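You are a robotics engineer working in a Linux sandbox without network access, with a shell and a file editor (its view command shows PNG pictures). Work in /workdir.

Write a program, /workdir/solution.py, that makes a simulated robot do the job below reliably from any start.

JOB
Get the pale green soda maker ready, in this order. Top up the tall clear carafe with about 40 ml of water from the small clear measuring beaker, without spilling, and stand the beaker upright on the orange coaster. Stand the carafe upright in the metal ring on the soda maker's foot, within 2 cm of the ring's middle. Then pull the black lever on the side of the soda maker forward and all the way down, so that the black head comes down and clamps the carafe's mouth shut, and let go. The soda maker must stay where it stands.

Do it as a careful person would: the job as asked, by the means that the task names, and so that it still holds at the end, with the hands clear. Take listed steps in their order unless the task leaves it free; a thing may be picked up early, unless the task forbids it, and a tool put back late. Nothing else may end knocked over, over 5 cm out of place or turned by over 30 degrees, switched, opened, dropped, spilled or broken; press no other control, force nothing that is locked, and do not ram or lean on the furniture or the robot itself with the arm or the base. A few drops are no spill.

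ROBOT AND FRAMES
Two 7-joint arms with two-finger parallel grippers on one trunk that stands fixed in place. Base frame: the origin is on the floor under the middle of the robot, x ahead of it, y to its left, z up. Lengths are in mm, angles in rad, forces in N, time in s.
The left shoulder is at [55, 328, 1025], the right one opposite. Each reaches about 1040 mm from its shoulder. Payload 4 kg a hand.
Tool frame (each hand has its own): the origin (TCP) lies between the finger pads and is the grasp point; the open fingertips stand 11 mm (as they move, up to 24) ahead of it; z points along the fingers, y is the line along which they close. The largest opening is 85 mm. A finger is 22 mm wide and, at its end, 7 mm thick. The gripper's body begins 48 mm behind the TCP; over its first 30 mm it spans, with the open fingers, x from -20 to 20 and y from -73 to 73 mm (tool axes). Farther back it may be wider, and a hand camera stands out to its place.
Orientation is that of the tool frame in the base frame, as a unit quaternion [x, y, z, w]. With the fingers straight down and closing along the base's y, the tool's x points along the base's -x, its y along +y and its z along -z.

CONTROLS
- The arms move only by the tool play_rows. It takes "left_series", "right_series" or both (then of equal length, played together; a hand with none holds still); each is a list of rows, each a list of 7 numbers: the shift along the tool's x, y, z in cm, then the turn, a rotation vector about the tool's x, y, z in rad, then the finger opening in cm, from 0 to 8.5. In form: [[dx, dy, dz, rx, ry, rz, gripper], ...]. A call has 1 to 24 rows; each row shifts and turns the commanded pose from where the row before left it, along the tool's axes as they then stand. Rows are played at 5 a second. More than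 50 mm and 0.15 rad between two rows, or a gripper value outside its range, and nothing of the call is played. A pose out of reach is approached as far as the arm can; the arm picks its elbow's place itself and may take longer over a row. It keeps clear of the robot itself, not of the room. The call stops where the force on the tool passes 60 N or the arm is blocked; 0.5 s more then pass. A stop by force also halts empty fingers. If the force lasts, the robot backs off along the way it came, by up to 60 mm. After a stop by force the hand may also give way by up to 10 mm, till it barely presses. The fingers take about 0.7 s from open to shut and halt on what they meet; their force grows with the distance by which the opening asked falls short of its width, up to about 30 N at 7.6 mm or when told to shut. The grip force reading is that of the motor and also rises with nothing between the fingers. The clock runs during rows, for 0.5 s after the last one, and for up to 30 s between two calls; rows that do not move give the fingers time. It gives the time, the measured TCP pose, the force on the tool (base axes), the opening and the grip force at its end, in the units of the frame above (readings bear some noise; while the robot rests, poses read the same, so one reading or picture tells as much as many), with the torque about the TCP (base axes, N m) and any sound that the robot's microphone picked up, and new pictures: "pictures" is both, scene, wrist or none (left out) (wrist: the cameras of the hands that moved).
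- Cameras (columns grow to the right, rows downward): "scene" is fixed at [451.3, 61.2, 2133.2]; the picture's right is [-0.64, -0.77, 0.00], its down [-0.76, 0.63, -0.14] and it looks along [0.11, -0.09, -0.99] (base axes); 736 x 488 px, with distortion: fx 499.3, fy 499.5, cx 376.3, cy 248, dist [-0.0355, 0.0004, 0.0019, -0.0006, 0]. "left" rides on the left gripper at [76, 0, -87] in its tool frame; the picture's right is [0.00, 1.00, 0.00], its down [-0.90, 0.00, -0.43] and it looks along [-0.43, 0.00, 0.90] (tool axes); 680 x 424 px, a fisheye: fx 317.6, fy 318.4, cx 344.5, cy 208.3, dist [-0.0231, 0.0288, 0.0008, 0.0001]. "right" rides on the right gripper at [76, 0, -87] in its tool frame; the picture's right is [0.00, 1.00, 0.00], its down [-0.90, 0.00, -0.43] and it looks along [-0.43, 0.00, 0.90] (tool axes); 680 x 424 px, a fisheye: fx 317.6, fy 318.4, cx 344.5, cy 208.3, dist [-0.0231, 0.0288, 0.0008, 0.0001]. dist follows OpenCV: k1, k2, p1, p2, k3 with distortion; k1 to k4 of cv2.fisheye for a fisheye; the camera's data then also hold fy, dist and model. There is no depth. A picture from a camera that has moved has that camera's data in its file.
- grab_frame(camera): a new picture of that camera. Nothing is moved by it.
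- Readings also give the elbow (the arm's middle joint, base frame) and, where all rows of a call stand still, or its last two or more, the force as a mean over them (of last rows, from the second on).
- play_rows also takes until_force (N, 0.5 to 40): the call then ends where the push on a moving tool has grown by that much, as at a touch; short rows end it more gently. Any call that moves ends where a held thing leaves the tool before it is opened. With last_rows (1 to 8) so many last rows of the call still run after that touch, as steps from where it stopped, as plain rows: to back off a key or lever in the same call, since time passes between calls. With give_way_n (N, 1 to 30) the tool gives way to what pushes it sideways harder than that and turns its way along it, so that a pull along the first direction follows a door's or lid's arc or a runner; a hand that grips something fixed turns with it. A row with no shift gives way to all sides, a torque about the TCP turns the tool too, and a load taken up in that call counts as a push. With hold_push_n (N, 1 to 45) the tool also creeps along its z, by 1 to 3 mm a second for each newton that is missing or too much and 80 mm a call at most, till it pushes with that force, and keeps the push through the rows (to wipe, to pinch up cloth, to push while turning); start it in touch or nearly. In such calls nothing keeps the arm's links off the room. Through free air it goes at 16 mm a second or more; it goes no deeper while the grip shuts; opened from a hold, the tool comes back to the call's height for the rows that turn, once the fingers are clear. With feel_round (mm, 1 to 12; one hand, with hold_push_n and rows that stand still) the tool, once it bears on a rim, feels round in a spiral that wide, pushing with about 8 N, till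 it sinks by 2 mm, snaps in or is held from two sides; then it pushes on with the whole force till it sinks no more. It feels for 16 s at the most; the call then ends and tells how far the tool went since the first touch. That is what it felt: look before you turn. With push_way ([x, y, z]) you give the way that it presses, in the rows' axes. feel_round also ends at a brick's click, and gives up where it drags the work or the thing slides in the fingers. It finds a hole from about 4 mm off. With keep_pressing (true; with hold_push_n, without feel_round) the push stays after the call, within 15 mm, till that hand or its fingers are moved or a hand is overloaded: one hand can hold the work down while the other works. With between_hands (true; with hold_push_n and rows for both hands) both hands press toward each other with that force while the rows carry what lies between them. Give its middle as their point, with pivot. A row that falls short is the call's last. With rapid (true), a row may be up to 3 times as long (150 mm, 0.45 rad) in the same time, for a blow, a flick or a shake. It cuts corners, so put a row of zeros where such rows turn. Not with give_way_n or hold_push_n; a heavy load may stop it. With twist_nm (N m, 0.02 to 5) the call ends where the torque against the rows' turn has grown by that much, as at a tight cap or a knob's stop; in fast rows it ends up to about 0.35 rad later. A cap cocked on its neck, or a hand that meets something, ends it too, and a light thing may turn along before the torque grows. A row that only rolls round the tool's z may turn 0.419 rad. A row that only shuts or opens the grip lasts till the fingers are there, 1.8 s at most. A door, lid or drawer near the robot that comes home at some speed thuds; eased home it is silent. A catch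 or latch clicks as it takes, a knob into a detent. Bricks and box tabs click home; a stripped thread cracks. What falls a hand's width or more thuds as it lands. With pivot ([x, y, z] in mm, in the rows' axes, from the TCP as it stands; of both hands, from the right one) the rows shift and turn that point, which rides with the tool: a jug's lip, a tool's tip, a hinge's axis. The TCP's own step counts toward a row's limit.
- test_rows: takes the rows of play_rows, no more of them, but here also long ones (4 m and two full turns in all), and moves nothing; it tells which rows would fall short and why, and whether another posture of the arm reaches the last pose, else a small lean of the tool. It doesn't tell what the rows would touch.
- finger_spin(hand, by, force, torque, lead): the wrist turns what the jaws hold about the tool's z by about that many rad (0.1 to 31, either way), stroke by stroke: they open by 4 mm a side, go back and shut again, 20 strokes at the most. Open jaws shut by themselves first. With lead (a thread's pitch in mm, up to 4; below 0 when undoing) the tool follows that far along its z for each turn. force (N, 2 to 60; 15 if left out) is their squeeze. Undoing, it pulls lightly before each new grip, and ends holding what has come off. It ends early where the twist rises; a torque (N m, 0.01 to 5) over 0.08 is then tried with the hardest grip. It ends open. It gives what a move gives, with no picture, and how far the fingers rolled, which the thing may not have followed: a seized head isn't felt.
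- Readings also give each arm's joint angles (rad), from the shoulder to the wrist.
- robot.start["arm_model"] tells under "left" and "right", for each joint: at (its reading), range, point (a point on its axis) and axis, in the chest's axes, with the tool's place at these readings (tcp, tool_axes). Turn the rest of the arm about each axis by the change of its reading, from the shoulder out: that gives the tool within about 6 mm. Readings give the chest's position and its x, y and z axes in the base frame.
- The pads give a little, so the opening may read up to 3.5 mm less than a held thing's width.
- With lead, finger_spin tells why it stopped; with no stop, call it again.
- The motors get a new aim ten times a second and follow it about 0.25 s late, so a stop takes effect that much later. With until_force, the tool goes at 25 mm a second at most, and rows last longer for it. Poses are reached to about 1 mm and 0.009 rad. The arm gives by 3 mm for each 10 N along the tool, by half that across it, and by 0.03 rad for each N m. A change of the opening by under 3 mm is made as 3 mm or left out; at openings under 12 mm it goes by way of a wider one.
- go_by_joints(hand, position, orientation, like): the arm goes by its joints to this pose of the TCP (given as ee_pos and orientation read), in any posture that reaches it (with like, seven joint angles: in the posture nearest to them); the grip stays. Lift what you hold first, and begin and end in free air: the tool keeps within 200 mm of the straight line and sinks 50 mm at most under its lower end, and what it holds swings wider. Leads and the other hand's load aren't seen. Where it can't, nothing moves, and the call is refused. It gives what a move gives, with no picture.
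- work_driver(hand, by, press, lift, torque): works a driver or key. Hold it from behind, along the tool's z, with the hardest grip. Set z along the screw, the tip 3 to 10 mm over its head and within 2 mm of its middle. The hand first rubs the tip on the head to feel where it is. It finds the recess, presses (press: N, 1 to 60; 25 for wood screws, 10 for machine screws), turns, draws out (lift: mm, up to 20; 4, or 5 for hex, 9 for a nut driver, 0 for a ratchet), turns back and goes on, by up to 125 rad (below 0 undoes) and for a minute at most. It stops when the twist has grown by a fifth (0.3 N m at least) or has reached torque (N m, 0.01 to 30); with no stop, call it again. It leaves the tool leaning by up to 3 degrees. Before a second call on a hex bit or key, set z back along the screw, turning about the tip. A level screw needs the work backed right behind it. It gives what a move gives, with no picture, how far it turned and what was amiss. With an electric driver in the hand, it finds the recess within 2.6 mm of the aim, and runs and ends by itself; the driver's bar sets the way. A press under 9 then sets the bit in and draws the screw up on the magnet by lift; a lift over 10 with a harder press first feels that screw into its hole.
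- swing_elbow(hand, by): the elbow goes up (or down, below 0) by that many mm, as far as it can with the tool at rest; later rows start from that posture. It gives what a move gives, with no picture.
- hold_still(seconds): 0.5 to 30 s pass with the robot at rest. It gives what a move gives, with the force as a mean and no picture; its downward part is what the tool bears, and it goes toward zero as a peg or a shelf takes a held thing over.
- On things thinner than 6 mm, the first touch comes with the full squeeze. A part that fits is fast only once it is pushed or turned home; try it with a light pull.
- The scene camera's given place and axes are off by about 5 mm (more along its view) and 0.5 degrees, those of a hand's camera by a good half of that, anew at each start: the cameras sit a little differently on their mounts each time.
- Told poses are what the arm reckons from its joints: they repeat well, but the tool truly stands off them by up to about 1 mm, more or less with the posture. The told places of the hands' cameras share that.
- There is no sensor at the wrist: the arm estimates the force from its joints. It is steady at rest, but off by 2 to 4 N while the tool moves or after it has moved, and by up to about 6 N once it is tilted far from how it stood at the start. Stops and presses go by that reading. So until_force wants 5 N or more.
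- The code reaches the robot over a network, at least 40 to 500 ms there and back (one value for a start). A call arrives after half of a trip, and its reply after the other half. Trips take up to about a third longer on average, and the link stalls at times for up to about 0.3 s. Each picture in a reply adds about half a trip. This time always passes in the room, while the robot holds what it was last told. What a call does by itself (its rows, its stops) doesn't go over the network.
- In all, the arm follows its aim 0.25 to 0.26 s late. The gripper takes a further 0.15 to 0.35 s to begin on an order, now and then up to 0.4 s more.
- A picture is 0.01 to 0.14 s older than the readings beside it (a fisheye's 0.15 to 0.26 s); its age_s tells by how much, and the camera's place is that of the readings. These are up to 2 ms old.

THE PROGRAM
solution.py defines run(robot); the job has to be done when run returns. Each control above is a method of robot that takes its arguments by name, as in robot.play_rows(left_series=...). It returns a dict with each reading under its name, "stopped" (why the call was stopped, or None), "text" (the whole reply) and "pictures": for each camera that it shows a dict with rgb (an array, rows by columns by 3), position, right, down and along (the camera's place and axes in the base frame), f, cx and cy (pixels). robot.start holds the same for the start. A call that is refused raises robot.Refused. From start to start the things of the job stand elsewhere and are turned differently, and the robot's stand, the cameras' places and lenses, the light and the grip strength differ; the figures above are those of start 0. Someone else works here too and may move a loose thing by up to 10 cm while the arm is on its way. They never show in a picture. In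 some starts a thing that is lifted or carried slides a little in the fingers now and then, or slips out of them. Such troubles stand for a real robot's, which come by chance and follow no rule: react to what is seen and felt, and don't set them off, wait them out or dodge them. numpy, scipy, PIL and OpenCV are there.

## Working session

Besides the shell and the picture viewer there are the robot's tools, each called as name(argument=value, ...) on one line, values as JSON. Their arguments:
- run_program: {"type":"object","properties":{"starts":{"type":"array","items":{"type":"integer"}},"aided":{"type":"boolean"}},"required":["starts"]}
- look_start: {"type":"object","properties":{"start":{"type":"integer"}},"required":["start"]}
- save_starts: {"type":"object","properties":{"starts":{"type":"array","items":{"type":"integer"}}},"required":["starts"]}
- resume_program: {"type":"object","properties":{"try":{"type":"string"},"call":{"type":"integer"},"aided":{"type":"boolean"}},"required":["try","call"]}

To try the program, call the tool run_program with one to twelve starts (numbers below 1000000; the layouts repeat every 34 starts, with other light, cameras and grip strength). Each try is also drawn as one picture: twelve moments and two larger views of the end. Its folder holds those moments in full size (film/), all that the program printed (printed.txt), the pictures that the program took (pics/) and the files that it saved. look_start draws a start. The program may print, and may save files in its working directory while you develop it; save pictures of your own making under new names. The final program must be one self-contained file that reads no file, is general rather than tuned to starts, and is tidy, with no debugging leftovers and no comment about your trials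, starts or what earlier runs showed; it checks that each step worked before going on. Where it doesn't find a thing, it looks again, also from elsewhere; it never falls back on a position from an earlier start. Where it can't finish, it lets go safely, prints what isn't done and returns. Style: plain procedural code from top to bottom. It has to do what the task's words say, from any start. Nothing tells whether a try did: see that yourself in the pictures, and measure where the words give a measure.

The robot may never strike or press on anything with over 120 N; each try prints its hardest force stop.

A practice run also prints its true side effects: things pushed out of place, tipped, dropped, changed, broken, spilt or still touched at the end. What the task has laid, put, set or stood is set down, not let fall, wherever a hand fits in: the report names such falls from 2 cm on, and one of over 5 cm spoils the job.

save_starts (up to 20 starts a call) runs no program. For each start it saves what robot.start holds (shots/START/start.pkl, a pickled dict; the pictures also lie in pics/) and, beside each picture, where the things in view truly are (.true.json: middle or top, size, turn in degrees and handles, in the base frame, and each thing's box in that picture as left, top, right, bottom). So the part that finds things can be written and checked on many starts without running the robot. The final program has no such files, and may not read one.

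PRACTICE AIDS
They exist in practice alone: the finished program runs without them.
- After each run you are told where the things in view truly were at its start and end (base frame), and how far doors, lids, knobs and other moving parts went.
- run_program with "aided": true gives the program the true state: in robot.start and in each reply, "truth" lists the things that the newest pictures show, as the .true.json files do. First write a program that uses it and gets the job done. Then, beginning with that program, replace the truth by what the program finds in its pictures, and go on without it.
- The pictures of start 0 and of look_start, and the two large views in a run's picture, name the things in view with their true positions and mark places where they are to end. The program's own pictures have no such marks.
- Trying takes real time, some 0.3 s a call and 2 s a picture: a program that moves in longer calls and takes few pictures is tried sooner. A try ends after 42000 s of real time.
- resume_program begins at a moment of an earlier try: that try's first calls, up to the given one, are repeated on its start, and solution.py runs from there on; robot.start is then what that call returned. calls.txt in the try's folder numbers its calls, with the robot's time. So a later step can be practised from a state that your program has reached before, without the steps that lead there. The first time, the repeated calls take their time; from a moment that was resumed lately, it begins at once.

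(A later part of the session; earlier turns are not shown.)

```bash
cd /workdir && ls runs | tail -8 && ls runs/043_start67 && grep '##' runs/043_start67/log.txt | cut -c1-220 | head -120
```

```text
041_start60
041_start64
041_start67
042_start57
043_start52
043_start57
043_start62
043_start67
calls.pkl
calls.txt
film
film.png
log.txt
pics
printed.txt
solution.py
   ## survey maker [805, -60, 910] score 1.03 err [-0.1, 0.4, 0.0] yaw 0  1.03 0.24 0.22 0.16
   ## survey coaster [782, 118, 910] score 1.32 err [1.2, -0.1, 0.0] yaw 0  1.32 0.00 0.00 0.00
   ## survey carafe [618, 67, 910] score 0.76 err [0.2, -0.6, 0.0] yaw 0  0.76 0.32 0.31 0.22
   ## survey beaker [620, 170, 910] score 0.50 err [-0.8, 0.1, 0.0] yaw -0  0.50 0.29 0.29 0.23
   ## check maker [804, -62, 910] score 1.01 err [-0.6, -2.2, 0.0] yaw 1  
   ## check coaster [780, 116, 910] score 1.51 err [-0.9, -2.2, 0.0] yaw 0  
   ## check carafe [617, 65, 910] score 0.76 err [-1.2, -2.8, 0.0] yaw 0  
   ## check beaker* [619, 169, 910] score 0.54 err [-1.7, -1.5, 0.0] yaw 9  
   ## held beaker [618, 168, 935] score 0.65 err [-1.8, -1.8, -0.2] yaw 9 slip [-0.4, -0.3, -0.0] [-0.0, -0.7, -0.7] 
   ## held beaker [471, 210, 1185] score 0.58 err [-0.4, -1.1, -0.5] yaw 9 slip [0.3, 0.3, 0.5] [-0.3, 0.5, -0.5] 
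   ## LEVEL 38.8(0.63) 61.9(0.03) 42.6(0.00)
   ## check maker [804, -62, 910] score 0.95 err [-0.8, -1.7, 0.0] yaw 0  
   ## check coaster [780, 116, 910] score 1.51 err [-0.6, -2.0, 0.0] yaw 0  
   ## check carafe* [617, 65, 910] score 0.87 err [-0.6, -2.9, 0.0] yaw 0  
   ## check maker [804, -62, 910] score 1.00 err [-1.2, -1.7, 0.0] yaw 0  
   ## check coaster [780, 117, 910] score 1.51 err [-1.2, -1.5, 0.0] yaw 0  
   ## check carafe* [618, 66, 910] score 0.66 err [0.0, -2.1, 0.0] yaw 0  
   ## held beaker [677, 36, 1139] score 0.57  slip [0.3, -0.0, -0.6] [0.2, -0.8, -0.8] 
   ## POUR 17.2 70.7
   ## held beaker [471, 210, 1185] score 0.57 err [-0.9, -1.8, 0.6] yaw 10 slip [-0.5, 0.3, 0.5] [-0.2, 0.6, -0.5] 
   ## LEVEL 18.0(0.51) 20.8(0.12) 61.9(-0.04)
   ## check maker [803, -61, 910] score 0.65 err [-2.4, -1.1, 0.0] yaw -0  
   ## check coaster [782, 116, 910] score 1.39 err [0.9, -1.7, 0.0] yaw 0  
   ## check carafe [619, 65, 910] score 0.68 err [1.2, -2.9, 0.0] yaw 0  
   ## held beaker [591, 189, 1004] score 0.46 err [1.7, -0.1, -1.2] yaw 11 slip [0.2, -1.6, 1.3] [-0.3, -0.6, 0.5] 
   ## check maker [802, -61, 910] score 0.65 err [-3.3, -1.1, 0.0] yaw 0  
   ## check coaster [782, 116, 910] score 1.33 err [0.5, -1.5, 0.0] yaw 0  
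   ## check carafe [619, 65, 910] score 0.71 err [1.1, -2.9, 0.0] yaw 0  
   ## check beaker* [590, 189, 910] score 0.50 err [1.4, -1.1, 0.0] yaw -6  
   ## check maker [803, -60, 910] score 0.77 err [-1.7, -0.3, 0.0] yaw -0  
   ## check coaster [780, 117, 910] score 1.46 err [-1.3, -1.0, 0.0] yaw 0  
   ## check carafe [617, 67, 910] score 0.91 err [-0.6, -1.5, 0.0] yaw 0  
   ## check beaker* [588, 189, 910] score 0.59 err [-0.7, -0.5, 0.0] yaw 1  
   ## held beaker [588, 189, 934] score 0.67 err [-1.3, -1.1, -0.7] yaw 0 slip [-0.6, -0.1, -0.1] [-0.3, -0.1, 0.4] 
   ## check maker [804, -60, 910] score 1.09 err [-1.1, -0.2, 0.0] yaw -0  
   ## check coaster* [781, 117, 910] score 0.91 err [-0.4, -0.7, 0.0] yaw 0  
   ## check carafe [617, 67, 910] score 0.59 err [-0.6, -1.2, 0.0] yaw 0  
   ## held beaker [731, 140, 991] score 0.59 err [-0.3, -0.8, -0.1] yaw 1 slip [0.1, 0.4, 0.6] [-0.0, -0.1, -0.1] 
   ## TROUBLE there is no room for the hand
   ## survey maker [802, -61, 910] score 1.09 err [-2.7, -0.7, 0.0] yaw -0  1.09 0.26 0.23 0.23
   ## survey coaster [780, 117, 910] score 0.98 err [-1.2, -0.8, 0.0] yaw 0  0.98 0.00 0.00 0.00
   ## survey carafe [618, 68, 910] score 0.79 err [0.3, 0.3, 0.0] yaw 0  0.79 0.42 0.38 0.27
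   ## check maker [803, -59, 910] score 0.71 err [-1.7, 0.6, 0.0] yaw -1  
   ## check coaster [780, 117, 910] score 1.40 err [-1.5, -0.7, 0.0] yaw 0  
   ## check carafe [617, 67, 910] score 0.80 err [-1.1, -1.2, 0.0] yaw 0  
   ## held beaker [552, 181, 984] score 0.32 err [-0.8, -0.7, 3.2] yaw -14 slip [-2.9, -0.4, -3.1] [-0.2, 1.7, 0.5] 
   ## check maker [803, -60, 910] score 0.77 err [-1.7, -0.1, 0.0] yaw -1  
   ## check coaster [779, 117, 910] score 1.42 err [-1.5, -1.2, 0.0] yaw 0  
   ## check carafe [617, 67, 910] score 0.78 err [-1.3, -1.5, 0.0] yaw 0  
   ## check beaker* [591, 190, 910] score 0.43 err [-1.6, -1.1, 0.0] yaw 1  
   ## search beaker* [591, 190, 910] score 0.43 err [-1.6, -1.0, 0.0] yaw 1  0.43 0.26 0.25 0.25
   ## check maker [803, -61, 910] score 0.86 err [-2.2, -0.8, 0.0] yaw -0  
   ## check coaster [780, 117, 910] score 1.43 err [-1.3, -1.2, 0.0] yaw 0  
   ## check carafe [617, 67, 910] score 0.75 err [-0.9, -1.3, 0.0] yaw 0  
   ## check beaker* [591, 190, 910] score 0.46 err [-1.5, -0.9, 0.0] yaw 1  
   ## held beaker [592, 189, 935] score 0.52 err [-1.0, -1.9, -0.2] yaw 0 slip [-0.0, 0.1, 0.5] [-0.3, 0.1, -0.6] 
   ## check maker [804, -60, 910] score 1.05 err [-0.7, -0.3, 0.0] yaw -0  
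   ## check coaster* [780, 118, 910] score 1.15 err [-1.2, -0.5, 0.0] yaw 0  
   ## check carafe [618, 69, 910] score 0.62 err [0.3, 1.2, 0.0] yaw 0  
   ## held beaker [731, 139, 991] score 0.41 err [-0.8, -1.3, -0.4] yaw -0 slip [0.1, 0.2, 1.2] [-0.2, -0.0, 0.2] 
   ## check maker [804, -61, 910] score 1.00 err [-0.6, -0.6, 0.0] yaw 0  
   ## check coaster [780, 118, 910] score 0.60 err [-0.6, -0.2, 0.0] yaw 0  
   ## check carafe [619, 68, 910] score 0.55 err [0.6, -0.1, 0.0] yaw 0  
   ## held beaker [781, 128, 943] score 0.45 err [0.8, -1.2, 0.8] yaw -1 slip [0.6, 0.1, -0.1] [0.1, 0.4, 0.6] 
   ## TOUCH -0.2
   ## check maker [804, -61, 910] score 1.06 err [-0.8, -0.6, 0.0] yaw -0  
   ## check coaster [780, 117, 910] score 1.09 err [-0.5, -0.7, 0.0] yaw 0  
   ## check carafe [619, 68, 910] score 0.54 err [0.7, -0.1, 0.0] yaw 0  
   ## check beaker* [780, 129, 916] score 0.53 err [0.2, -1.1, 0.0] yaw -0  
   ## check maker [803, -60, 910] score 1.01 err [-2.0, -0.2, 0.0] yaw -0  
   ## check coaster [780, 118, 910] score 0.89 err [-0.7, -0.3, 0.0] yaw 0  
   ## check carafe* [617, 68, 910] score 0.67 err [-0.9, -0.3, 0.0] yaw 0  
   ## held carafe [619, 67, 930] score 0.64 err [1.1, -0.1, -1.0] yaw 0 slip [-4.2, -0.1, 1.8] [-0.0, 0.1, 0.0] 
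   ## held carafe [646, 50, 932] score 0.70 err [1.5, 1.3, -1.3] yaw 0 slip [0.3, 0.1, 0.1] [0.0, 0.0, 0.5] 
   ## held carafe [673, 29, 932] score 0.72 err [1.1, -0.7, -0.9] yaw 0 slip [-0.2, 0.1, -0.3] [-0.0, 0.1, -0.7] 
   ## held carafe [699, 10, 935] score 0.71 err [-0.1, -2.1, -1.2] yaw 0 slip [0.3, -0.1, 0.3] [-0.0, -0.2, -0.5] 
   ## check maker* [804, -61, 910] score 1.05 err [-0.5, -1.0, 0.0] yaw 0  
   ## check coaster [780, 118, 910] score 0.00 err [-1.2, -0.5, 0.0] yaw 0  
   ## search coaster [700, 238, 910] score 0.00 err [-81.1, 119.5, 0.0] yaw 0  0.00 0.00 0.00 0.00
   ## held carafe [699, 11, 935] score 0.67 err [-0.3, -1.3, -1.1] yaw 0 slip [0.2, 0.0, -0.4] [0.0, -0.1, 0.3] 
   ## held carafe [702, 12, 946] score 0.67 err [0.9, -0.4, -0.8] yaw 0 slip [0.1, -0.1, 0.0] [0.0, 0.3, 0.1] 
   ## held carafe [727, -6, 946] score 0.64 err [0.4, 0.0, -0.9] yaw 0 slip [-0.1, -0.1, -0.4] [-0.0, -0.1, -0.0] 
   ## held carafe [753, -24, 947] score 0.67 err [-0.0, 0.3, -1.3] yaw 0 slip [0.2, 0.1, 0.1] [0.0, -0.1, 0.1] 
   ## held carafe [779, -41, 946] score 0.70 err [1.5, 0.0, -0.8] yaw 0 slip [-0.2, 0.3, 0.1] [0.0, 0.3, 0.3] 
   ## held carafe [805, -59, 947] score 0.58 err [1.1, 0.0, -0.2] yaw 0 slip [0.5, -0.4, -0.5] [-0.0, 0.1, -0.1] 
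   ## check maker [804, -61, 910] score 0.78 err [-0.5, -0.8, 0.0] yaw -0  
   ## check coaster [781, 118, 910] score 0.73 err [-0.3, -0.5, 0.0] yaw 0  
   ## held carafe [805, -59, 947] score 0.58 err [1.2, 0.0, -0.1] yaw 0 slip [0.2, -0.0, -0.1] [-0.0, 0.0, -0.0] 
   ## TOUCH -0.3
   ## check maker [804, -60, 910] score 0.64 err [-1.0, -0.4, 0.0] yaw -0  
   ## check coaster [781, 117, 910] score 0.77 err [-0.3, -0.5, 0.0] yaw 0  
   ## check carafe* [803, -60, 926] score 0.77 err [-0.4, -0.8, 0.0] yaw 0  
   ## MISS [1.7, -0.5]
   ## LEVER 2.0
   ## check maker* [803, -60, 910] score 0.77 err [-1.8, 0.4, 0.0] yaw -1  
   ## check coaster [780, 118, 910] score 0.31 err [-1.3, -0.3, 0.0] yaw 0  
   ## search coaster [775, 113, 910] score 0.33 err [-6.3, -5.2, 0.0] yaw 0  0.33 0.00 0.00 0.00
   ## check carafe [803, -60, 926] score 0.75 err [-0.1, -0.9, 0.0] yaw 0  
   ## LEVER 86.0
```

```bash
cd /workdir && wc -l src/*.py && cat src/p3_steps.py
```

```text
   44 src/arm.py
   45 src/base.py
   41 src/dev.py
   25 src/e1.py
   37 src/e2.py
   35 src/e3.py
   34 src/e4.py
  420 src/p1_motion.py
  470 src/p2_vision.py
  466 src/p3_steps.py
   67 src/rec.py
   66 src/stub.py
 1750 total


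# ---------------------------------------------------------------- taking and setting down

def clear_ways(hand, ways, body, without=()):
    """The numbers of those ways, lists of tool poses, that are clear and in reach.

    The roomiest come first, and of about equally roomy ones the earliest.
    """
    rooms = [room([way[0]] + [pose for a, b in zip(way, way[1:]) for pose in steps(a, b, 25, 0.25)], body, without)
             for way in ways]
    for number in np.argsort(np.linspace(0, 100, len(ways)) ** 0.5 - np.minimum(rooms, 20)):
        if rooms[number] > LEAST_ROOM and reaches(hand, ways[number]):
            yield number


def best_way(hand, ways, body, without=()):
    return next((ways[number] for number in clear_ways(hand, ways, body, without)), None)


def needed(way):
    if way is None:
        raise NoRoom('there is no room for the hand')
    return way


def watch(target, avoid):
    """Takes the right camera to where it looks down at a point and keeps clear of the left hand."""
    eyes = [target + heading(azimuth * DEG) * reach + UP * height for height in (210, 250, 290)
            for azimuth in (-140, -150, -160) for reach in (250, 290)]
    poses = [looking(eye, target) for eye in eyes] + [PARKED]
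    body = hand_points(85)
    taken = spatial.cKDTree(np.concatenate([carry(pose, body) for pose in avoid]))
    ways = [[pose] for pose in poses if taken.query(carry(pose, body))[0].min() > 45]
    travel('right', needed(best_way('right', ways, body))[0])


def way_to_take(name, grips, serves, without=()):
    """The way in to the best of these grips that serves for what is to follow, or None."""
    ways = [[stood_off(S.at[name] @ grip), S.at[name] @ grip, raised(S.at[name] @ grip, 34)] for grip in grips]
    for number in clear_ways('left', ways, hand_points(OPENING[name]), [name, *without]):
        if serves(np.linalg.inv(grips[number])):
            return ways[number]
    return None


def close_on(name):
    """Shuts the left fingers and tells whether they hold the thing."""
    return set_fingers('left', CLOSING[name]) < 62 and holds(name)


def take(name, grips, serves):
    """Looks at a thing from close by, grips it and lifts it a little."""
    way = needed(way_to_take(name, grips, serves))
    grip = np.linalg.inv(S.at[name]) @ way[1]
    set_fingers('left', min(OPENING.values()))
    travel('left', way[0])
    set_fingers('left', OPENING[name])
    check_things(name)
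    slide('left', raised(stood_off(S.at[name] @ grip), -8))
    free = slide('left', S.at[name] @ grip, 6, until_force=8)
    if not free:
        S.map[map_cells(carry(tool('left'), hand_points(OPENING[name])))] -= 25
    if not (free and close_on(name)):
        set_fingers('left', OPENING[name])
        slide('left', stood_off(S.aim['left']))
        raise Trouble(f'the {name} could not be gripped')
    S.held, S.in_hand = name, np.linalg.inv(grip)
    slide('left', raised(S.aim['left'], LIFT), 7)
    check_grip(look('left'))


def creep(way, *cameras):
    """Carries what is held through these tool poses in short legs, and after each lifts it by what it has slid."""
    planned = S.in_hand
    for pose in [pose for a, b in zip([S.aim['left'], *way], way) for pose in steps(a, b, 35, 0.3)]:
        slide('left', raised(pose, (pose @ (planned - S.in_hand))[2, 3]), 10)
        check_grip(look(*cameras))


def carry_low(goal):
    """Carries what has just been lifted low over the counter, where a slip is a short fall; tells if there was room."""
    if held_pose()[2, 3] > COUNTER + OVER_RING:
        return False
    here = S.aim['left']
    halfway = frame((here + goal)[:3, 3] / 2, here[:3, :3] @ turn(turn_between(here, goal) / 2))
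    bends = [[frame(bend * heading(azimuth * DEG)) @ halfway] for bend in (35, 70) for azimuth in range(0, 360, 45)]
    way = best_way('left', [[here, *bend, goal] for bend in [[], *bends]], laden(S.held, S.in_hand))
    if way:
        creep(way[1:], 'left')
    return bool(way)


def bring(goal):
    """Lifts what is held toward the height of the goal pose, as far as there is room, and carries it there."""
    here, rise = S.aim['left'], (goal @ S.in_hand)[2, 3] - held_pose()[2, 3]
    ways = [steps(here, raised(here, share * rise), 25) for share in (0.9, 0.7, 0.5, 0.3) if share * rise > 10]
    way = best_way('left', ways, laden(S.held, S.in_hand))
    if way:
        slide('left', way[-1], 14)
    travel('left', goal)


def ways_to_put(in_hand, place, azimuths, lead, height):
    """For each azimuth of the hand, its way to stand a thing on a place: ahead and above, over it, down and away."""
    upright = np.linalg.inv(in_hand)
    ways = []
    for azimuth in azimuths:
        down = standing(*place[:2], azimuth * DEG - azimuth_of(upright[:3, 0] + upright[:3, 2]), place[2]) @ upright
        ahead = frame(-heading(azimuth * DEG) * lead) @ raised(down, height)
        ways.append([ahead, raised(down, min(height, 26)), down, stood_off(down)])
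    return ways


def let_go(name):
    """Opens the fingers round what stands, draws the hand back and looks whether the thing has stayed."""
    if S.held:
        release()
    set_fingers('left', OPENING[name])
    slide('left', stood_off(S.aim['left']), 12)
    return check_things(name)


def lower(down):
    """Lowers what is held till it bears; tells by how much it then stands too high."""
    slide('left', raised(down, 12), 6)
    if slide('left', raised(down, -14), 3, until_force=7):
        raise Trouble(f'the {S.held} met nothing to stand on')
    return tool('left')[2, 3] - down[2, 3]


def put_aside(*wishes):
    """Stands what is held on a roomy part of the counter, where the first wish that can be met is met."""
    name, before = S.held, S.at[S.held]
    places = S.counter_places
    merit = np.minimum(distance(places + 30 * UP), 105) - 0.15 * np.linalg.norm(places - before[:3, 3], axis=1)
    if name == 'beaker':
        yaws = np.array([180, 0, 155, -25]) * DEG
    else:
        yaws = azimuth_of(held_pose()[:3, 0]) + np.array([0, 0.4, -0.4])
    stands = [standing(*place[:2], yaw) for place in places[np.argsort(-merit)[:50]] for yaw in yaws]
    ways = [[stood_off(down), down] for down in stands @ np.linalg.inv(S.in_hand)]
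    numbers = list(clear_ways('left', ways, np.r_[laden(name, S.in_hand), hand_points(OPENING[name])]))
    if not numbers:
        raise NoRoom(f'there is no room to set the {name} down')

    def meets(wish, number):
        S.held, S.at[name] = None, stands[number]
        met = wish()
        S.held, S.at[name] = name, before
        return met

    number = next((number for wish in wishes for number in numbers if meets(wish, number)), numbers[0])
    if not carry_low(raised(ways[number][1], LIFT)):
        bring(ways[number][0])
    check_grip(check_things(None))
    down = stands[number] @ np.linalg.inv(S.in_hand)
    slide('left', raised(down, LIFT))
    lower(down)
    let_go(name)


def stand_down():
    """Stands the carafe down where it is, or as little back from there as gives it level ground."""
    pose, back = held_pose(), -heading(azimuth_of(tool('left')[:3, 2]))
    places = [standing(*(pose[:3, 3] + by * back)[:2], azimuth_of(pose[:3, 0])) for by in range(0, 180, 20)]
    level = [apart(place, S.at['maker']) < 6 or room([place], solid_points('carafe')) > 0 for place in places]
    down = places[np.argmax(level)] @ np.linalg.inv(S.in_hand)
    if not level[0]:
        height = max(pose[2, 3] - COUNTER, OVER_RING)
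        slide('left', raised(S.aim['left'], COUNTER + height - pose[2, 3]), 6)
        slide('left', raised(down, height), 10)
    slide('left', raised(down, -14), 3, until_force=7)
    let_go('carafe')


def back_off():
    """Takes the left hand up or back from the things, and then opens it or takes the beaker out of the view."""
    if S.held == 'carafe':
        stand_down()
    here, body = S.aim['left'], laden(S.held, S.in_hand) if S.held else hand_points(S.now['left_finger_gap'])
    ends = [raised(drawn_back(here, back), up) for back, up in ((0, 110), (50, 70), (0, 50), (120, 0))]
    slide('left', (best_way('left', [steps(here, end, 25) for end in ends], body, ['beaker', 'carafe']) or [here])[-1])
    if not S.held:
        return set_fingers('left', 85)
    ways = [way[:1] for height in (160, 120) for x in (540, 480)
            for way in ways_to_put(S.in_hand, [x, 330, COUNTER], (0, -20, -40, -60), 0, height)]
    travel('left', (best_way('left', ways, body) or [S.aim['left']])[0])


# ---------------------------------------------------------------- the job

def beaker_grips(pitches):
    """Grips across the beaker's top, the squarest first; only steep fingers fit in close to spout and handle."""
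    return [pointing([0, 0, BEAKER_TOP - 21], (side + offset) * DEG, pitch * DEG)
            for offset in (0, 14, -14, 28, -28, 40, -40, 52, -52) for pitch in pitches for side in (180, 0)
            if abs(offset) < 30 or abs(pitch - 90) < 15]


def carafe_grips():
    """Grips with the neck deep between the pads."""
    return [drawn_back(pointing([0, 0, NECK], azimuth * DEG - azimuth_of(S.at['carafe'][:3, 0]), NECK_PITCH), -8)
            for azimuth in (-20, -35, -5, -50, -65, 10, -80, -95)]


def pouring(in_hand, style, tilt, above=0.0):
    """The tool pose that holds the tilted beaker with its spout just over the carafe's mouth.

    The style is the azimuth of the stream and the least height of the spout over the mouth.
    """
    azimuth, least = style
    height = CARAFE_TOP + max(least, (21 * np.cos(tilt) - 1) / np.sin(tilt)) + above
    lip = S.at['carafe'][:3, 3] + height * UP - 8 * heading(azimuth)
    beaker = frame(lip, turn(azimuth * UP) @ turn([0, tilt, 0])) @ frame([-SPOUT, 0, -BEAKER_TOP])
    return beaker @ np.linalg.inv(in_hand)


def way_to_pour(in_hand, style):
    tipping = [pouring(in_hand, style, tilt * DEG) for tilt in (30, 45, 60, 80)]
    return [pouring(in_hand, style, READY_TILT, 40), *tipping]


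def pouring_style(in_hand):
    """The best style of pouring with this grip, or None."""
    toward_arm = azimuth_of(forward('left', joints('left'))[1][1] - S.at['carafe'][:3, 3])
    beaker = solid_points('beaker')
    body = np.r_[hand_points(54), carry(in_hand, beaker[beaker[:, 0] < -10])]
    for least in (13, 22):
        styles = [(toward_arm + offset * DEG, least) for offset in (0, -15, 15, -30, 30, -45, 45, -60, -75)]
        for number in clear_ways('left', [way_to_pour(in_hand, style) for style in styles], body, ['beaker']):
            return styles[number]
    return None


def take_beaker(grips, serves):
    """Takes the beaker in a grip that serves, setting it and the carafe aside in turn till there is such a grip."""
    any_grip = beaker_grips([90, 78, 102, 60])

    def ready():
        return way_to_take('beaker', grips, serves) is not None

    def movable():
        return serves(np.linalg.inv(grips[0])) and way_to_take('beaker', any_grip, np.any) is not None

    if S.held == 'beaker' and serves(S.in_hand):
        return
    for _ in range(4):
        moved = S.held
        if S.held:
            put_aside(ready, movable)
        if ready():
            return take('beaker', grips, serves)
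        if moved != 'beaker' and movable():
            take('beaker', any_grip, np.any)
        else:
            needed(way_to_take('beaker', any_grip, np.any, ['carafe']))
            take('carafe', carafe_grips(), np.any)
    raise NoRoom('there is no room to take the beaker')


def gauge():
    """Holds the beaker upright before the right camera, with the fingers to the sides, and reads its water's height."""
    eye, place = np.array([340.0, 70, 1225]), np.array([470.0, 210, 1185])
    for attempt in range(3):
        askew = azimuth_of(S.in_hand[1]) % np.pi - np.pi / 2
        stands = [frame(place, turn([0, -lean * DEG, 0]) @ turn((yaw * DEG - askew) * UP))
                  for lean in (0, 10) for yaw in np.roll([-135, 45, -150, 30, -120, 60], -attempt)]
        ways = [[pose, raised(pose, -30)] for pose in stands @ np.linalg.inv(S.in_hand)]
        try:
            bring(needed(best_way('left', ways, laden('beaker', S.in_hand)))[0])
        except NoRoom:
            continue
        travel('right', looking(eye, place - 55 * UP))
        views = look('left', 'right')
        check_grip(views)
        for _ in range(2):
            slide('left', raised(S.aim['left'], -15), 5)
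            views += look('right')
        level = water_level(views[1:])
        log('LEVEL', level, S.dbg)
        travel('right', PARKED)
        if level:
            return level
    return 0.0


def pour(style, level):
    """Tips the beaker briskly, so that the stream holds together, just as far as leaves this level in it."""
    most = np.interp(level, *np.transpose(TILT_FOR_LEVEL))
    log('POUR', level, most)
    slide('left', pouring(S.in_hand, style, 30 * DEG), 8)
    tilts = np.r_[np.linspace(30, most, 9)[1:], [most] * 5, np.linspace(most, 30, 8)[1:]]
    play('left', [pouring(S.in_hand, style, tilt * DEG) for tilt in tilts])
    slide('left', pouring(S.in_hand, style, READY_TILT, 40), 10)


def top_up():
    if S.poured > ENOUGH_ML:
        return
    take_beaker(beaker_grips([90, 78, 102]), lambda in_hand: pouring_style(in_hand) is not None)
    for pours in range(4):
        level = gauge()
        if S.first_level is None and level < BEAKER_FLOOR + ENOUGH_ML / ML_PER_MM:
            raise Trouble('the beaker does not show enough water')
        S.first_level = S.first_level or level
        S.poured = (S.first_level - max(level, BEAKER_FLOOR)) * ML_PER_MM
        if S.poured > ENOUGH_ML:
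            return
        if pours < 3:
            check_things('carafe')
            style = needed(pouring_style(S.in_hand))
            travel('left', pouring(S.in_hand, style, READY_TILT, 40))
            check_grip(check_things('carafe'))
            pour(style, S.first_level - WANTED_ML / ML_PER_MM - 1.5 * pours)
    raise Trouble('too little water has left the beaker')


def way_to_coaster(in_hand):
    ways = [way for aside in (0, -11, 11) for way in ways_to_put(
        in_hand, S.at['coaster'][:3, 3] + [0, aside, COASTER_TOP], (0, -8, 8, -16, 16, -25, 25, -40), 55, 75)]
    body = np.r_[laden('beaker', in_hand), hand_points(OPENING['beaker'])]
    return best_way('left', ways, body, ['coaster', 'beaker'])


def way_to_ring(in_hand):
    place = carry(S.at['maker'], [0, 0, FOOT_TOP])
    ways = ways_to_put(in_hand, place, (-35, -25, -45, -15, -5), 125, OVER_RING - FOOT_TOP)
    return best_way('left', ways, hand_points(85), ['carafe'])


def seat(way_to):
    """Looks at what is held over its place, and lowers it till it sits there."""
    for leeway in (5, 6.5, 8):
        check_grip(check_things(None))
        over, down = needed(way_to(S.in_hand))[1:3]
        slide('left', over, 5)
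        height = lower(down)
        log('TOUCH', height)
        if height < leeway:
            return
        slide('left', over, 6)
    raise Trouble(f'the {S.held} does not settle in its place')


def stands_on(name, base, within):
    return S.held != name and apart(S.at[name], S.at[base]) < within


def beaker_to_coaster():
    if not stands_on('beaker', 'coaster', 20):
        take_beaker(beaker_grips([44, 56, 32, 66]), lambda in_hand: way_to_coaster(in_hand) is not None)
        ahead, over = needed(way_to_coaster(S.in_hand))[:2]
        if not carry_low(over):
            bring(ahead)
            check_grip(check_things('coaster'))
            slide('left', needed(way_to_coaster(S.in_hand))[1], 10)
        seat(way_to_coaster)
        let_go('beaker')
        S.watched.discard('beaker')


def leave_centred():
    """Lets go of the carafe in the ring, and shifts it while its mouth is off the middle of the narrow head."""
    for last in (False, False, True):
        grip, views = S.aim['left'], let_go('carafe')
        shift = (settled(views, HEAD, S.at['maker']) - settled(views, MOUTH, S.at['carafe']))[:3, 3] * [1, 1, 0]
        log('MISS', np.round(shift[:2], 1).tolist())
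        if last or np.linalg.norm(shift) < 2.2:
            return
        if slide('left', grip, 6, until_force=8) and close_on('carafe'):
            play('left', [frame(share * shift + height * UP) @ grip
                          for share, height in ((0, 3), (0.8, 3), (0.8, 1), (0.8, 0))])


def carafe_to_ring():
    if not (S.seated and stands_on('carafe', 'maker', 8)):
        take('carafe', carafe_grips(), lambda in_hand: way_to_ring(in_hand) is not None)
        way, near = needed(way_to_ring(S.in_hand)), apart(S.at['carafe'], S.at['maker']) < 80
        if not (near or carry_low(raised(way[0], LIFT - OVER_RING))):
            bring(way[0])
        watch(carry(S.at['maker'], [0, 0, 110]), way)
        check_grip(check_things('maker'))
        ahead, over = needed(way_to_ring(S.in_hand))[:2]
        creep([over] if near else [ahead, over], 'left', 'right')
        seat(way_to_ring)
        S.seated = True
        leave_centred()


def on_lever(angle):
    """The tool pose that pinches the lever when it has been pulled by this angle.

    The hand turns with the lever as far as the wrist allows, so that the pads do not drag on it.
    """
    pinched = LEVER_PIVOT + turn([0, -angle, 0]) @ [0, 0, 76]
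    return S.at['maker'] @ drawn_back(pointing(pinched, 0, max(20 * DEG - angle, -25 * DEG)), 4)


def clamp():
    """Pulls the lever till it resists, and presses once more, harder, in case that was not yet its stop."""
    travel('left', looking(carry(S.at['maker'], [-190, 130, 380]), carry(S.at['maker'], [0, 0, 220])))
    start = lever_angle(look('left'))
    log('LEVER', start / DEG)
    if start > LEVER_DOWN:
        return
    set_fingers('right', 36)
    travel('right', drawn_back(on_lever(start), 70))
    check_things('maker')
    if slide('right', on_lever(start), 6, until_force=10) and 8 < set_fingers('right', 0) < 20:
        play('right', [on_lever(angle) for angle in np.arange(start, LEVER_DOWN, 2.5 * DEG)])
        play('right', [on_lever(angle) for angle in LEVER_DOWN + np.arange(24) * DEG], until_force=13)
        x, _, z = carry(np.linalg.inv(S.at['maker']), tool('right')[:3, 3]) - LEVER_PIVOT
        play('right', [on_lever(angle) for angle in np.arctan2(-x, z) + np.arange(1, 25) * DEG], until_force=20)
    set_fingers('right', 26)
    slide('right', drawn_back(S.aim['right'], 100), 10)
    slide('right', drawn_back(on_lever(0), 130))
    end = lever_angle(look('left'))
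    log('LEVER', end / DEG)
    if end < LEVER_DOWN:
        raise Trouble('the lever is not all the way down')


def withdraw():
    travel('right', PARKED)
    travel('left', looking(*LOOKOUTS[3][1:]))


def run(robot):
    S.robot, S.now, S.held, S.at = robot, dict(robot.start), None, {}
    S.aim = {hand: tool(hand) for hand in ('left', 'right')}
    S.opening = {'left': 85.0, 'right': 85.0}
    S.mount = {camera: np.zeros(6) for camera in ('left', 'right', 'scene')}
    S.first_view = view_of('scene', robot.start['pictures']['scene'])
    S.front, S.counter_places, S.watched = 300, [], set(SOLIDS)
    x, y, z = MAP_GRID
    set_map((x > 400) & (z < COUNTER + 200) | (x > 630) | (x > 280) & (y < -460))
    S.poured, S.first_level, S.seated = 0.0, None, False

    job = {'top up the carafe': top_up, 'stand the beaker on the coaster': beaker_to_coaster,
           'stand the carafe in the ring': carafe_to_ring, 'pull the lever down': clamp, 'clear the hands': withdraw}
    done, margin = 0, 12
    for attempt in range(12):
        try:
            if attempt:
                back_off()
            else:
                for hand, y in (('right', -320), ('left', 320)):
                    hop(hand, posture(hand, pointing([380, y, 1200], 0, 60 * DEG)))
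            survey(attempt)
            for done, step in enumerate(job.values()):
                step()
            print(f'Done: about {S.poured:.0f} ml added, beaker on the coaster, carafe clamped in the ring.')
            return
        except (Trouble, robot.Refused) as trouble:
            print('Looking again, because', trouble)
            log('TROUBLE', trouble)
            if isinstance(trouble, NoRoom) and margin:
                S.map, margin = S.map + 4, margin - 4

    try:
        if S.held == 'beaker':
            put_aside()
        back_off()
    except (Trouble, robot.Refused) as trouble:
        print('While letting go:', trouble)
    print('Not done:', ', '.join(list(job)[done:]))
```

```bash
cd /workdir && cat src/p1_motion.py
```

```text
"""Tops up the carafe from the beaker, stands both in their places and clamps the soda maker.

Lengths are in mm, angles in rad, poses are 4 x 4 matrices in the base frame.
"""
from types import SimpleNamespace

import cv2
import numpy as np
from scipy import ndimage, optimize, spatial
from scipy.spatial.transform import Rotation

DEG = np.pi / 180
UP = np.array([0.0, 0.0, 1.0])
COUNTER = 910.0
SHOULDER, WRIST = np.array([55.0, 328, 1025]), 320.0
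WANTED_ML, ENOUGH_ML = 40.0, 34.0

# Shapes, each in its own frame on the counter. Cylinders are (x, y, radius, bottom, top).
# The beaker's x points to its spout; the soda maker's points from the ring to the column.
BEAKER_TOP, BEAKER_FLOOR, SPOUT = 70.0, 5.0, 33.0
CARAFE_TOP, NECK = 194.0, 176.0
COASTER_TOP, FOOT_TOP, RING_TOP, HEAD_TRAVEL = 6.0, 16.0, 25.0, 53.3
LEVER_PIVOT = np.array([15.0, -56.0, 322.0])
SOLIDS = {
    'beaker': [(0, 0, 26, 0, 70), (27, 0, 6, 58, 70), (-33, 0, 7, 12, 66), (-46, 0, 7, 12, 66), (-58, 0, 7, 12, 66)],
    'carafe': [(0, 0, 39, 0, 135), (0, 0, 34, 135, 160), (0, 0, 28.5, 160, 194)],
    'coaster': [(0, 0, 48, 0, 6)],
    'maker': [(-10, 0, 65, 0, 24), (45, 0, 63, 0, 16), (100, 0, 63, 0, 16), (107, 0, 44, 0, 352),
              (0, 0, 42, 298, 352), (40, 0, 42, 298, 352), (80, 0, 42, 298, 352), (0, 0, 33, 256, 298),
              (25, 0, 19, 352, 372), (15, -56, 11, 312, 412), (-25, -56, 11, 312, 340), (-60, -56, 15, 312, 340)],
}
# Boxes of the hand behind its fingers, in the tool frame: x from, x to, half width, z from, z to.
HAND_BOXES = [(-18, 18, 40, -100, -48), (-56, -37, 18, -120, -84), (65, 100, 15, -115, -84),
              (36, 75, 46, -168, -140)]

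MAP_CORNER, MAP_CELL, MAP_SIZE = np.array([-150.0, -750, COUNTER + 5]), 10.0, (130, 150, 70)
MAP_GRID = MAP_CORNER[:, None, None, None] + MAP_CELL * np.indices(MAP_SIZE)
LEAST_ROOM = 5.0

OPENING = {'beaker': 70.0, 'carafe': 85.0}
CLOSING = {'beaker': 41.0, 'carafe': 47.0}
LIFT, OVER_RING = 25.0, 37.0
NECK_PITCH, READY_TILT, LEVER_DOWN = 8 * DEG, 24 * DEG, 82.5 * DEG
ML_PER_MM = 1.85
# The height of the water that stays in the beaker, and the tilt in degrees that leaves it there.
TILT_FOR_LEVEL = [(8, 82), (13, 75.5), (16, 72), (18.7, 69), (22.3, 66), (26, 62.5), (33, 55)]

S = SimpleNamespace()
RANDOM = np.random.default_rng(0)


class Trouble(Exception):
    """A step did not work, or things are not as they were."""


class NoRoom(Trouble):
    """The map leaves the hand no room for a step."""


# ---------------------------------------------------------------- poses

def turn(vector):
    return cv2.Rodrigues(np.array(vector, float))[0]


def turn_between(a, b):
    """The rotation vector that takes pose a to pose b, in a's axes."""
    return Rotation.from_matrix(a[:3, :3].T @ b[:3, :3]).as_rotvec()


def frame(position=(0, 0, 0), rotation=np.eye(3)):
    pose = np.eye(4)
    pose[:3, :3], pose[:3, 3] = rotation, position
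    return pose


def carry(pose, points):
    return np.asarray(points, float) @ pose[:3, :3].T + pose[:3, 3]


def heading(azimuth):
    return np.array([np.cos(azimuth), np.sin(azimuth), 0.0])


def azimuth_of(vector):
    return np.arctan2(vector[1], vector[0])


def standing(x, y, yaw=0.0, z=COUNTER):
    return frame([x, y, z], turn(yaw * UP))


def lean_of(pose):
    return np.arccos(min(pose[2, 2], 1.0))


def pointing(position, azimuth, pitch, roll=0.0):
    """The tool pose with its fingers pitched down along an azimuth and its camera on top."""
    return frame(position, turn(azimuth * UP) @ turn([0, pitch + np.pi / 2, 0]) @ turn([0, 0, np.pi + roll]))


def looking(eye, target):
    """The tool pose whose camera is at eye and looks at target."""
    way = np.subtract(target, eye)
    pitch = np.arctan2(-way[2], np.hypot(way[0], way[1])) - 0.444
    return pointing(eye, azimuth_of(way), pitch) @ frame([-76, 0, 87])


def raised(pose, by):
    return frame(by * UP) @ pose


def drawn_back(pose, by):
    return pose @ frame([0, 0, -by])


def stood_off(pose):
    """The pose behind and above a grip, from where the hand comes in and to where it leaves."""
    return raised(drawn_back(pose, 42), 53)


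def steps(a, b, shift, angle=0.1):
    """Evenly spaced poses after a, up to b."""
    way, spin = b[:3, 3] - a[:3, 3], turn_between(a, b)
    count = int(np.ceil(max(np.linalg.norm(way) / shift, np.linalg.norm(spin) / angle, 1e-6)))
    return [frame(a[:3, 3] + way * k / count, a[:3, :3] @ turn(spin * k / count)) for k in range(1, count + 1)]


# ---------------------------------------------------------------- the arms

def note(reply):
    S.now.update(reply)
    return reply


def wait(seconds):
    note(S.robot.hold_still(seconds=seconds))
    check_hold()


def tool(hand):
    return frame(S.now[hand + '_ee_pos'], Rotation.from_quat(S.now[hand + '_orientation']).as_matrix())


def joints(hand):
    return np.array(S.now[hand + '_joint angles'])


def forward(hand, q):
    """The tool pose, and a point on each joint's axis with that axis, at the joint angles q."""
    model = S.robot.start['arm_model'][hand]
    rotation, shift = np.eye(3), np.array(S.robot.start['chest position'])
    points, axes = [], []
    for point, axis, change in zip(np.array(model['point']), np.array(model['axis']), q - np.array(model['at'])):
        points.append(rotation @ point + shift)
        axes.append(rotation @ axis)
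        rotation = rotation @ turn(axis * change)
        shift = points[-1] - rotation @ point
    pose = frame(rotation @ model['tcp'] + shift, rotation @ np.transpose(model['tool_axes']))
    return pose, np.array(points), np.array(axes)


def posture(hand, pose, near=None):
    """Joint angles for a pose, or None: those nearest to near, or else with the elbow upright."""
    low, high = (np.array(S.robot.start['arm_model'][hand]['range']) + [0.06, -0.06]).T
    side = 1 if hand == 'left' else -1
    wrist = carry(pose, [0, 0, -WRIST])
    inward = np.clip(-side * azimuth_of(wrist - SHOULDER * [1, side, 1]), -1.3, 1.3)
    q = np.array([inward, 0.1, 0, 1.7, 0, 0.3, 0]) if near is None else near
    for count in range(45):
        reached, points, axes = forward(hand, q)
        there = carry(reached, [0, 0, -WRIST])
        miss = np.r_[(wrist - there) / 300, reached[:3, :3] @ turn_between(reached, pose)]
        settling = near is None and count < 25
        if np.linalg.norm(miss) < 0.003 and not settling:
            return q
        jacobian = np.r_[np.cross(axes, there - points).T / 300, axes.T]
        if settling and count < 12:
            jacobian[3:, :4] = 0
        pull = settling * np.array([0, 0, 0.03, 0, 0.004, 0, 0.001])
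        change = np.linalg.solve(jacobian.T @ jacobian + np.diag(pull + 0.003), jacobian.T @ miss - pull * q)
        q = q + change * 0.4 / max(np.abs(change).max(), 0.4)
        if settling and count > 8 and 2 * abs(q[4]) + abs(q[6]) > 1.5 * np.pi:
            q[4:] = q[4] - np.pi * np.sign(q[4]), -q[5], q[6] - np.pi * np.sign(q[6])
        q = np.clip(q, low, high)
    return None


def reaches(hand, poses):
    """Whether the arm can run through these poses in rows, clear of things and with its elbow upright."""
    q = None
    for pose in poses[:1] + [pose for a, b in zip(poses, poses[1:]) for pose in steps(a, b, 30)]:
        last, q = q, posture(hand, pose, q)
        if q is None or abs(q[2]) > 0.9 or not 0.3 < q[3] < 2.42 or distance(arm_points(hand, q)[:18]).min() < 60:
            return False
        if last is not None and np.abs(q - last).max() > 0.3:
            return False
    return True


def play(hand, poses, **options):
    """Plays a row for each pose, or more for a long step; tells whether all of them ran without a stop."""
    poses = [pose for a, b in zip([S.aim[hand]] + poses, poses) for pose in steps(a, b, 45, 0.14)]
    for first in range(0, len(poses), 24):
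        rows = []
        for pose in poses[first:first + 24]:
            last = S.aim[hand]
            shift = last[:3, :3].T @ (pose[:3, 3] - last[:3, 3]) / 10
            rows.append([*shift.tolist(), *turn_between(last, pose).tolist(), S.opening[hand] / 10])
            S.aim[hand] = pose
        reply = note(S.robot.play_rows(**{hand + '_series': rows}, **options))
        if reply['stopped'] or np.linalg.norm(tool(hand)[:3, 3] - S.aim[hand][:3, 3]) > 12:
            S.aim[hand] = tool(hand)
            check_hold()
            return False
    check_hold()
    return True


def slide(hand, pose, shift=15, **options):
    """Moves the tool straight to a pose; tells whether it got there without a stop."""
    return play(hand, steps(S.aim[hand], pose, shift, 0.08), **options)


def set_fingers(hand, opening):
    """Opens or shuts the fingers and returns the gap between them."""
    S.opening[hand] = float(opening)
    play(hand, [S.aim[hand]] * 2)
    return S.now[hand + '_finger_gap']


def held_pose():
    return tool('left') @ S.in_hand


def ground(name, places):
    """The height on which a thing stands at these places; the carafe may have come to rest on top of the ring."""
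    if name not in ('beaker', 'carafe'):
        return COUNTER
    away = np.linalg.norm(places[..., :2] - S.at['coaster' if name == 'beaker' else 'maker'][:2, 3], axis=-1)
    if name == 'beaker':
        return COUNTER + COASTER_TOP * (away < 40)
    return COUNTER + np.where(away < 15, FOOT_TOP, RING_TOP * (away < 55))


def release():
    """Notes that what was held now stands under the hand, and returns its name."""
    name, pose, S.held = S.held, held_pose(), None
    S.at[name] = standing(*pose[:2, 3], azimuth_of(pose[:3, 0]), ground(name, pose[:3, 3]))
    return name


def holds(name):
    return S.now['left_finger_gap'] > CLOSING[name] + 3 and S.now['left_grasp_force'] > 5


def check_hold():
    if S.held and not holds(S.held):
        raise Trouble(f'the {release()} slipped out of the fingers')


# ---------------------------------------------------------------- keeping clear

def box_points(x_from, x_to, y_from, y_to, z_from, z_to):
    spans = [np.linspace(a, b, int((b - a) / 14) + 2) for a, b in ((x_from, x_to), (y_from, y_to), (z_from, z_to))]
    return np.stack(np.meshgrid(*spans), -1).reshape(-1, 3)


def circle(radius, z, count=24, start=0.0, end=2 * np.pi):
    angle = start + (np.arange(count) + 0.5) / count * (end - start)
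    return np.stack([radius * np.cos(angle), radius * np.sin(angle), z + 0 * angle], -1)


def hand_points(opening):
    finger = np.r_[box_points(-11, 11, opening / 2, opening / 2 + 12, -20, 19),
                   box_points(-17, 17, opening / 2 + 8, opening / 2 + 33, -40, -21),
                   box_points(-17, 17, 54, max(66, opening / 2 + 35), -84, -45)]
    wrist = [circle(38 if z > -260 else 50, z, 14) for z in range(-100, -370, -20)]
    boxes = [box_points(a, b, -half, half, c, d) for a, b, half, c, d in HAND_BOXES]
    return np.concatenate([finger, finger * [1, -1, 1], *wrist, *boxes])


def solid_points(name):
    return np.concatenate([circle(radius, z, int(radius / 2) + 3) + [x, y, 0]
                           for x, y, radius, bottom, top in SOLIDS[name]
                           for z in np.linspace(bottom, top, int((top - bottom) / 14) + 2)])


def laden(name, in_hand):
    """The points of the left hand with a thing in it."""
    return np.r_[hand_points(54), carry(in_hand, solid_points(name))]


def gap_to(name, pose, points):
    """How far each point is from a thing of the job."""
    x, y, radius, bottom, top = np.array(SOLIDS[name], float).T[..., None]
    px, py, pz = carry(np.linalg.inv(pose), points).T
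    out, over = np.hypot(px - x, py - y) - radius, np.maximum(bottom - pz, pz - top)
    return (np.hypot(np.maximum(out, 0), np.maximum(over, 0)) + np.minimum(np.maximum(out, over), 0)).min(0)


def set_map(full):
    """Notes for each cell how far it is from the full ones and from the robot's post and head."""
    x, y, z = MAP_GRID
    full = full | (x < -15) & (abs(y) < 50) | (x < 45) & (abs(y) < 120) & (z > 1420)
    S.map = MAP_CELL * (ndimage.distance_transform_edt(~full) - (ndimage.distance_transform_edt(full) - 1).clip(0)) - 1


def map_cells(points):
    return tuple(np.clip(np.rint((points - MAP_CORNER) / MAP_CELL).astype(int), 0, np.array(MAP_SIZE) - 1).T)


def distance(points, without=()):
    """How far each point is from the things of the job and from the other things on the counter."""
    return np.min([S.map[map_cells(points)]] + [gap_to(name, pose, points) for name, pose in S.at.items()
                                                if name not in without and name != S.held], 0)


def room(poses, body, without=()):
    """The least clearance of a body, given as points, at these poses; gives up where it is too small."""
    least = np.inf
    for pose in poses[::-1]:
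        if least > LEAST_ROOM:
            least = min(least, distance(carry(pose, body), without).min())
    return least


def arm_points(hand, q):
    """Points along the middle of the upper arm, the forearm and the wrist."""
    pose, points, _ = forward(hand, q)
    corners = [points[1], points[3], points[5], carry(pose, [0, 0, -100])]
    return np.concatenate([np.linspace(a, b, 9) for a, b in zip(corners, corners[1:])])


def way_room(hand, way, body, lean_limit, needed):
    """The least clearance on a way by the joints, through these postures; gives up below needed.

    Near its ends the way may be as tight as they are.
    """
    other = 'right' if hand == 'left' else 'left'
    other_hand, other_arm = carry(tool(other), hand_points(85)[::12]), arm_points(other, joints(other))

    def placed(q):
        pose, arm = forward(hand, q)[0], arm_points(hand, q)
        points = carry(pose, body)
        return pose, points, min(distance(points).min(), distance(arm[:18]).min() - 55, points[:, 2].min() - COUNTER,
                                 np.linalg.norm(points[::9, None] - other_hand, axis=2).min() - 30,
                                 np.linalg.norm(points[::9, None] - other_arm, axis=2).min() - 70,
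                                 np.linalg.norm(arm[:, None] - other_arm, axis=2).min() - 120)

    ends = [placed(way[0]), placed(way[-1])]
    least, points = np.inf, ends[0][1]
    for a, b in zip(way, way[1:]):
        stride = 0.07 / (np.abs(b - a).max() + 1e-6)
        share, step = 0.0, stride / 5
        while share < 1 and least > needed:
            share, last = min(share + step, 1), points
            pose, points, clearance = placed(a + (b - a) * share)
            if hand == 'left' and S.held and lean_of(pose @ S.in_hand) > lean_limit:
                return -np.inf
            if all(clearance < tight - 3 + 0.1 * np.linalg.norm(points - there, axis=1).max()
                   for _, there, tight in ends):
                least = min(least, clearance)
            step = min(stride, step * max(clearance, 10) / (np.linalg.norm(points - last, axis=1).max() + 1e-6))
    return least


def route(hand, goal):
    """Postures that lead to the goal pose, by way of others where that gives more room or keeps a load upright."""
    start, end = joints(hand), posture(hand, goal)
    if end is None:
        raise Trouble('a pose is out of reach')
    loaded = hand == 'left' and S.held
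    body = laden(S.held, S.in_hand) if loaded else hand_points(S.now[hand + '_finger_gap'])
    lean_limit = max(lean_of(goal @ S.in_hand), lean_of(held_pose()), 8 * DEG) + 2 * DEG if loaded else np.pi
    best, best_room = [end], way_room(hand, [start, end], body, lean_limit, 0)
    for count in range(500):
        if best_room > max(25 - count / 15, LEAST_ROOM):
            return best
        vias, bulge = [], (RANDOM.normal(size=3) * [1, 1, 0.5] + [-0.5, 0, 0.7]) * min(30 + count, 120)
        for share in np.linspace(0, 1, 3 + count % 4)[1:-1]:
            near = start + (end - start) * np.r_[[share] * 6, np.clip(RANDOM.normal(share, count / 400), 0, 1)]
            via = frame(bulge * np.sqrt(np.sin(share * np.pi)) + RANDOM.normal(size=3) * 15) @ forward(hand, near)[0]
            if loaded:
                via[:3, :3] = turn(np.cross((via @ S.in_hand)[:3, 2], UP) * RANDOM.uniform(0.65, 1)) @ via[:3, :3]
            vias.append(posture(hand, via, near))
        if all(q is not None and abs(q[2]) < 0.9 for q in vias):
            least = way_room(hand, [start, *vias, end], body, lean_limit, max(best_room, 0))
            if least > best_room:
                best, best_room = vias + [end], least
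    raise NoRoom('there is no clear way for the hand')


def hop(hand, q):
    """Goes by the joints to q, in halves where the tool would swing wide or the arm finds no way."""
    way = np.linspace(joints(hand), q, 9)
    places = np.array([forward(hand, part)[0][:3, 3] for part in way])
    wide = np.linalg.norm(places - np.linspace(places[0], places[-1], 9), axis=1).max()
    if wide < 130 and places[:, 2].min() > min(places[0, 2], places[-1, 2]) - 30:
        pose = forward(hand, q)[0]
        try:
            reply = note(S.robot.go_by_joints(hand=hand, position=pose[:3, 3].tolist(), like=q.tolist(),
                                              orientation=Rotation.from_matrix(pose[:3, :3]).as_quat().tolist()))
        except S.robot.Refused as refusal:
            if np.abs(q - way[0]).max() < 0.15:
                raise Trouble(f'the arm finds no way: {refusal}')
        else:
            S.aim[hand] = tool(hand) if reply['stopped'] else pose
            check_hold()
            if reply['stopped']:
                raise Trouble('the arm was stopped on its way: ' + reply['stopped'])
            return
    hop(hand, way[4])
    hop(hand, q)


def travel(hand, goal):
    """Takes the tool through free air to the goal pose."""
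    for q in route(hand, goal):
        hop(hand, q)
```

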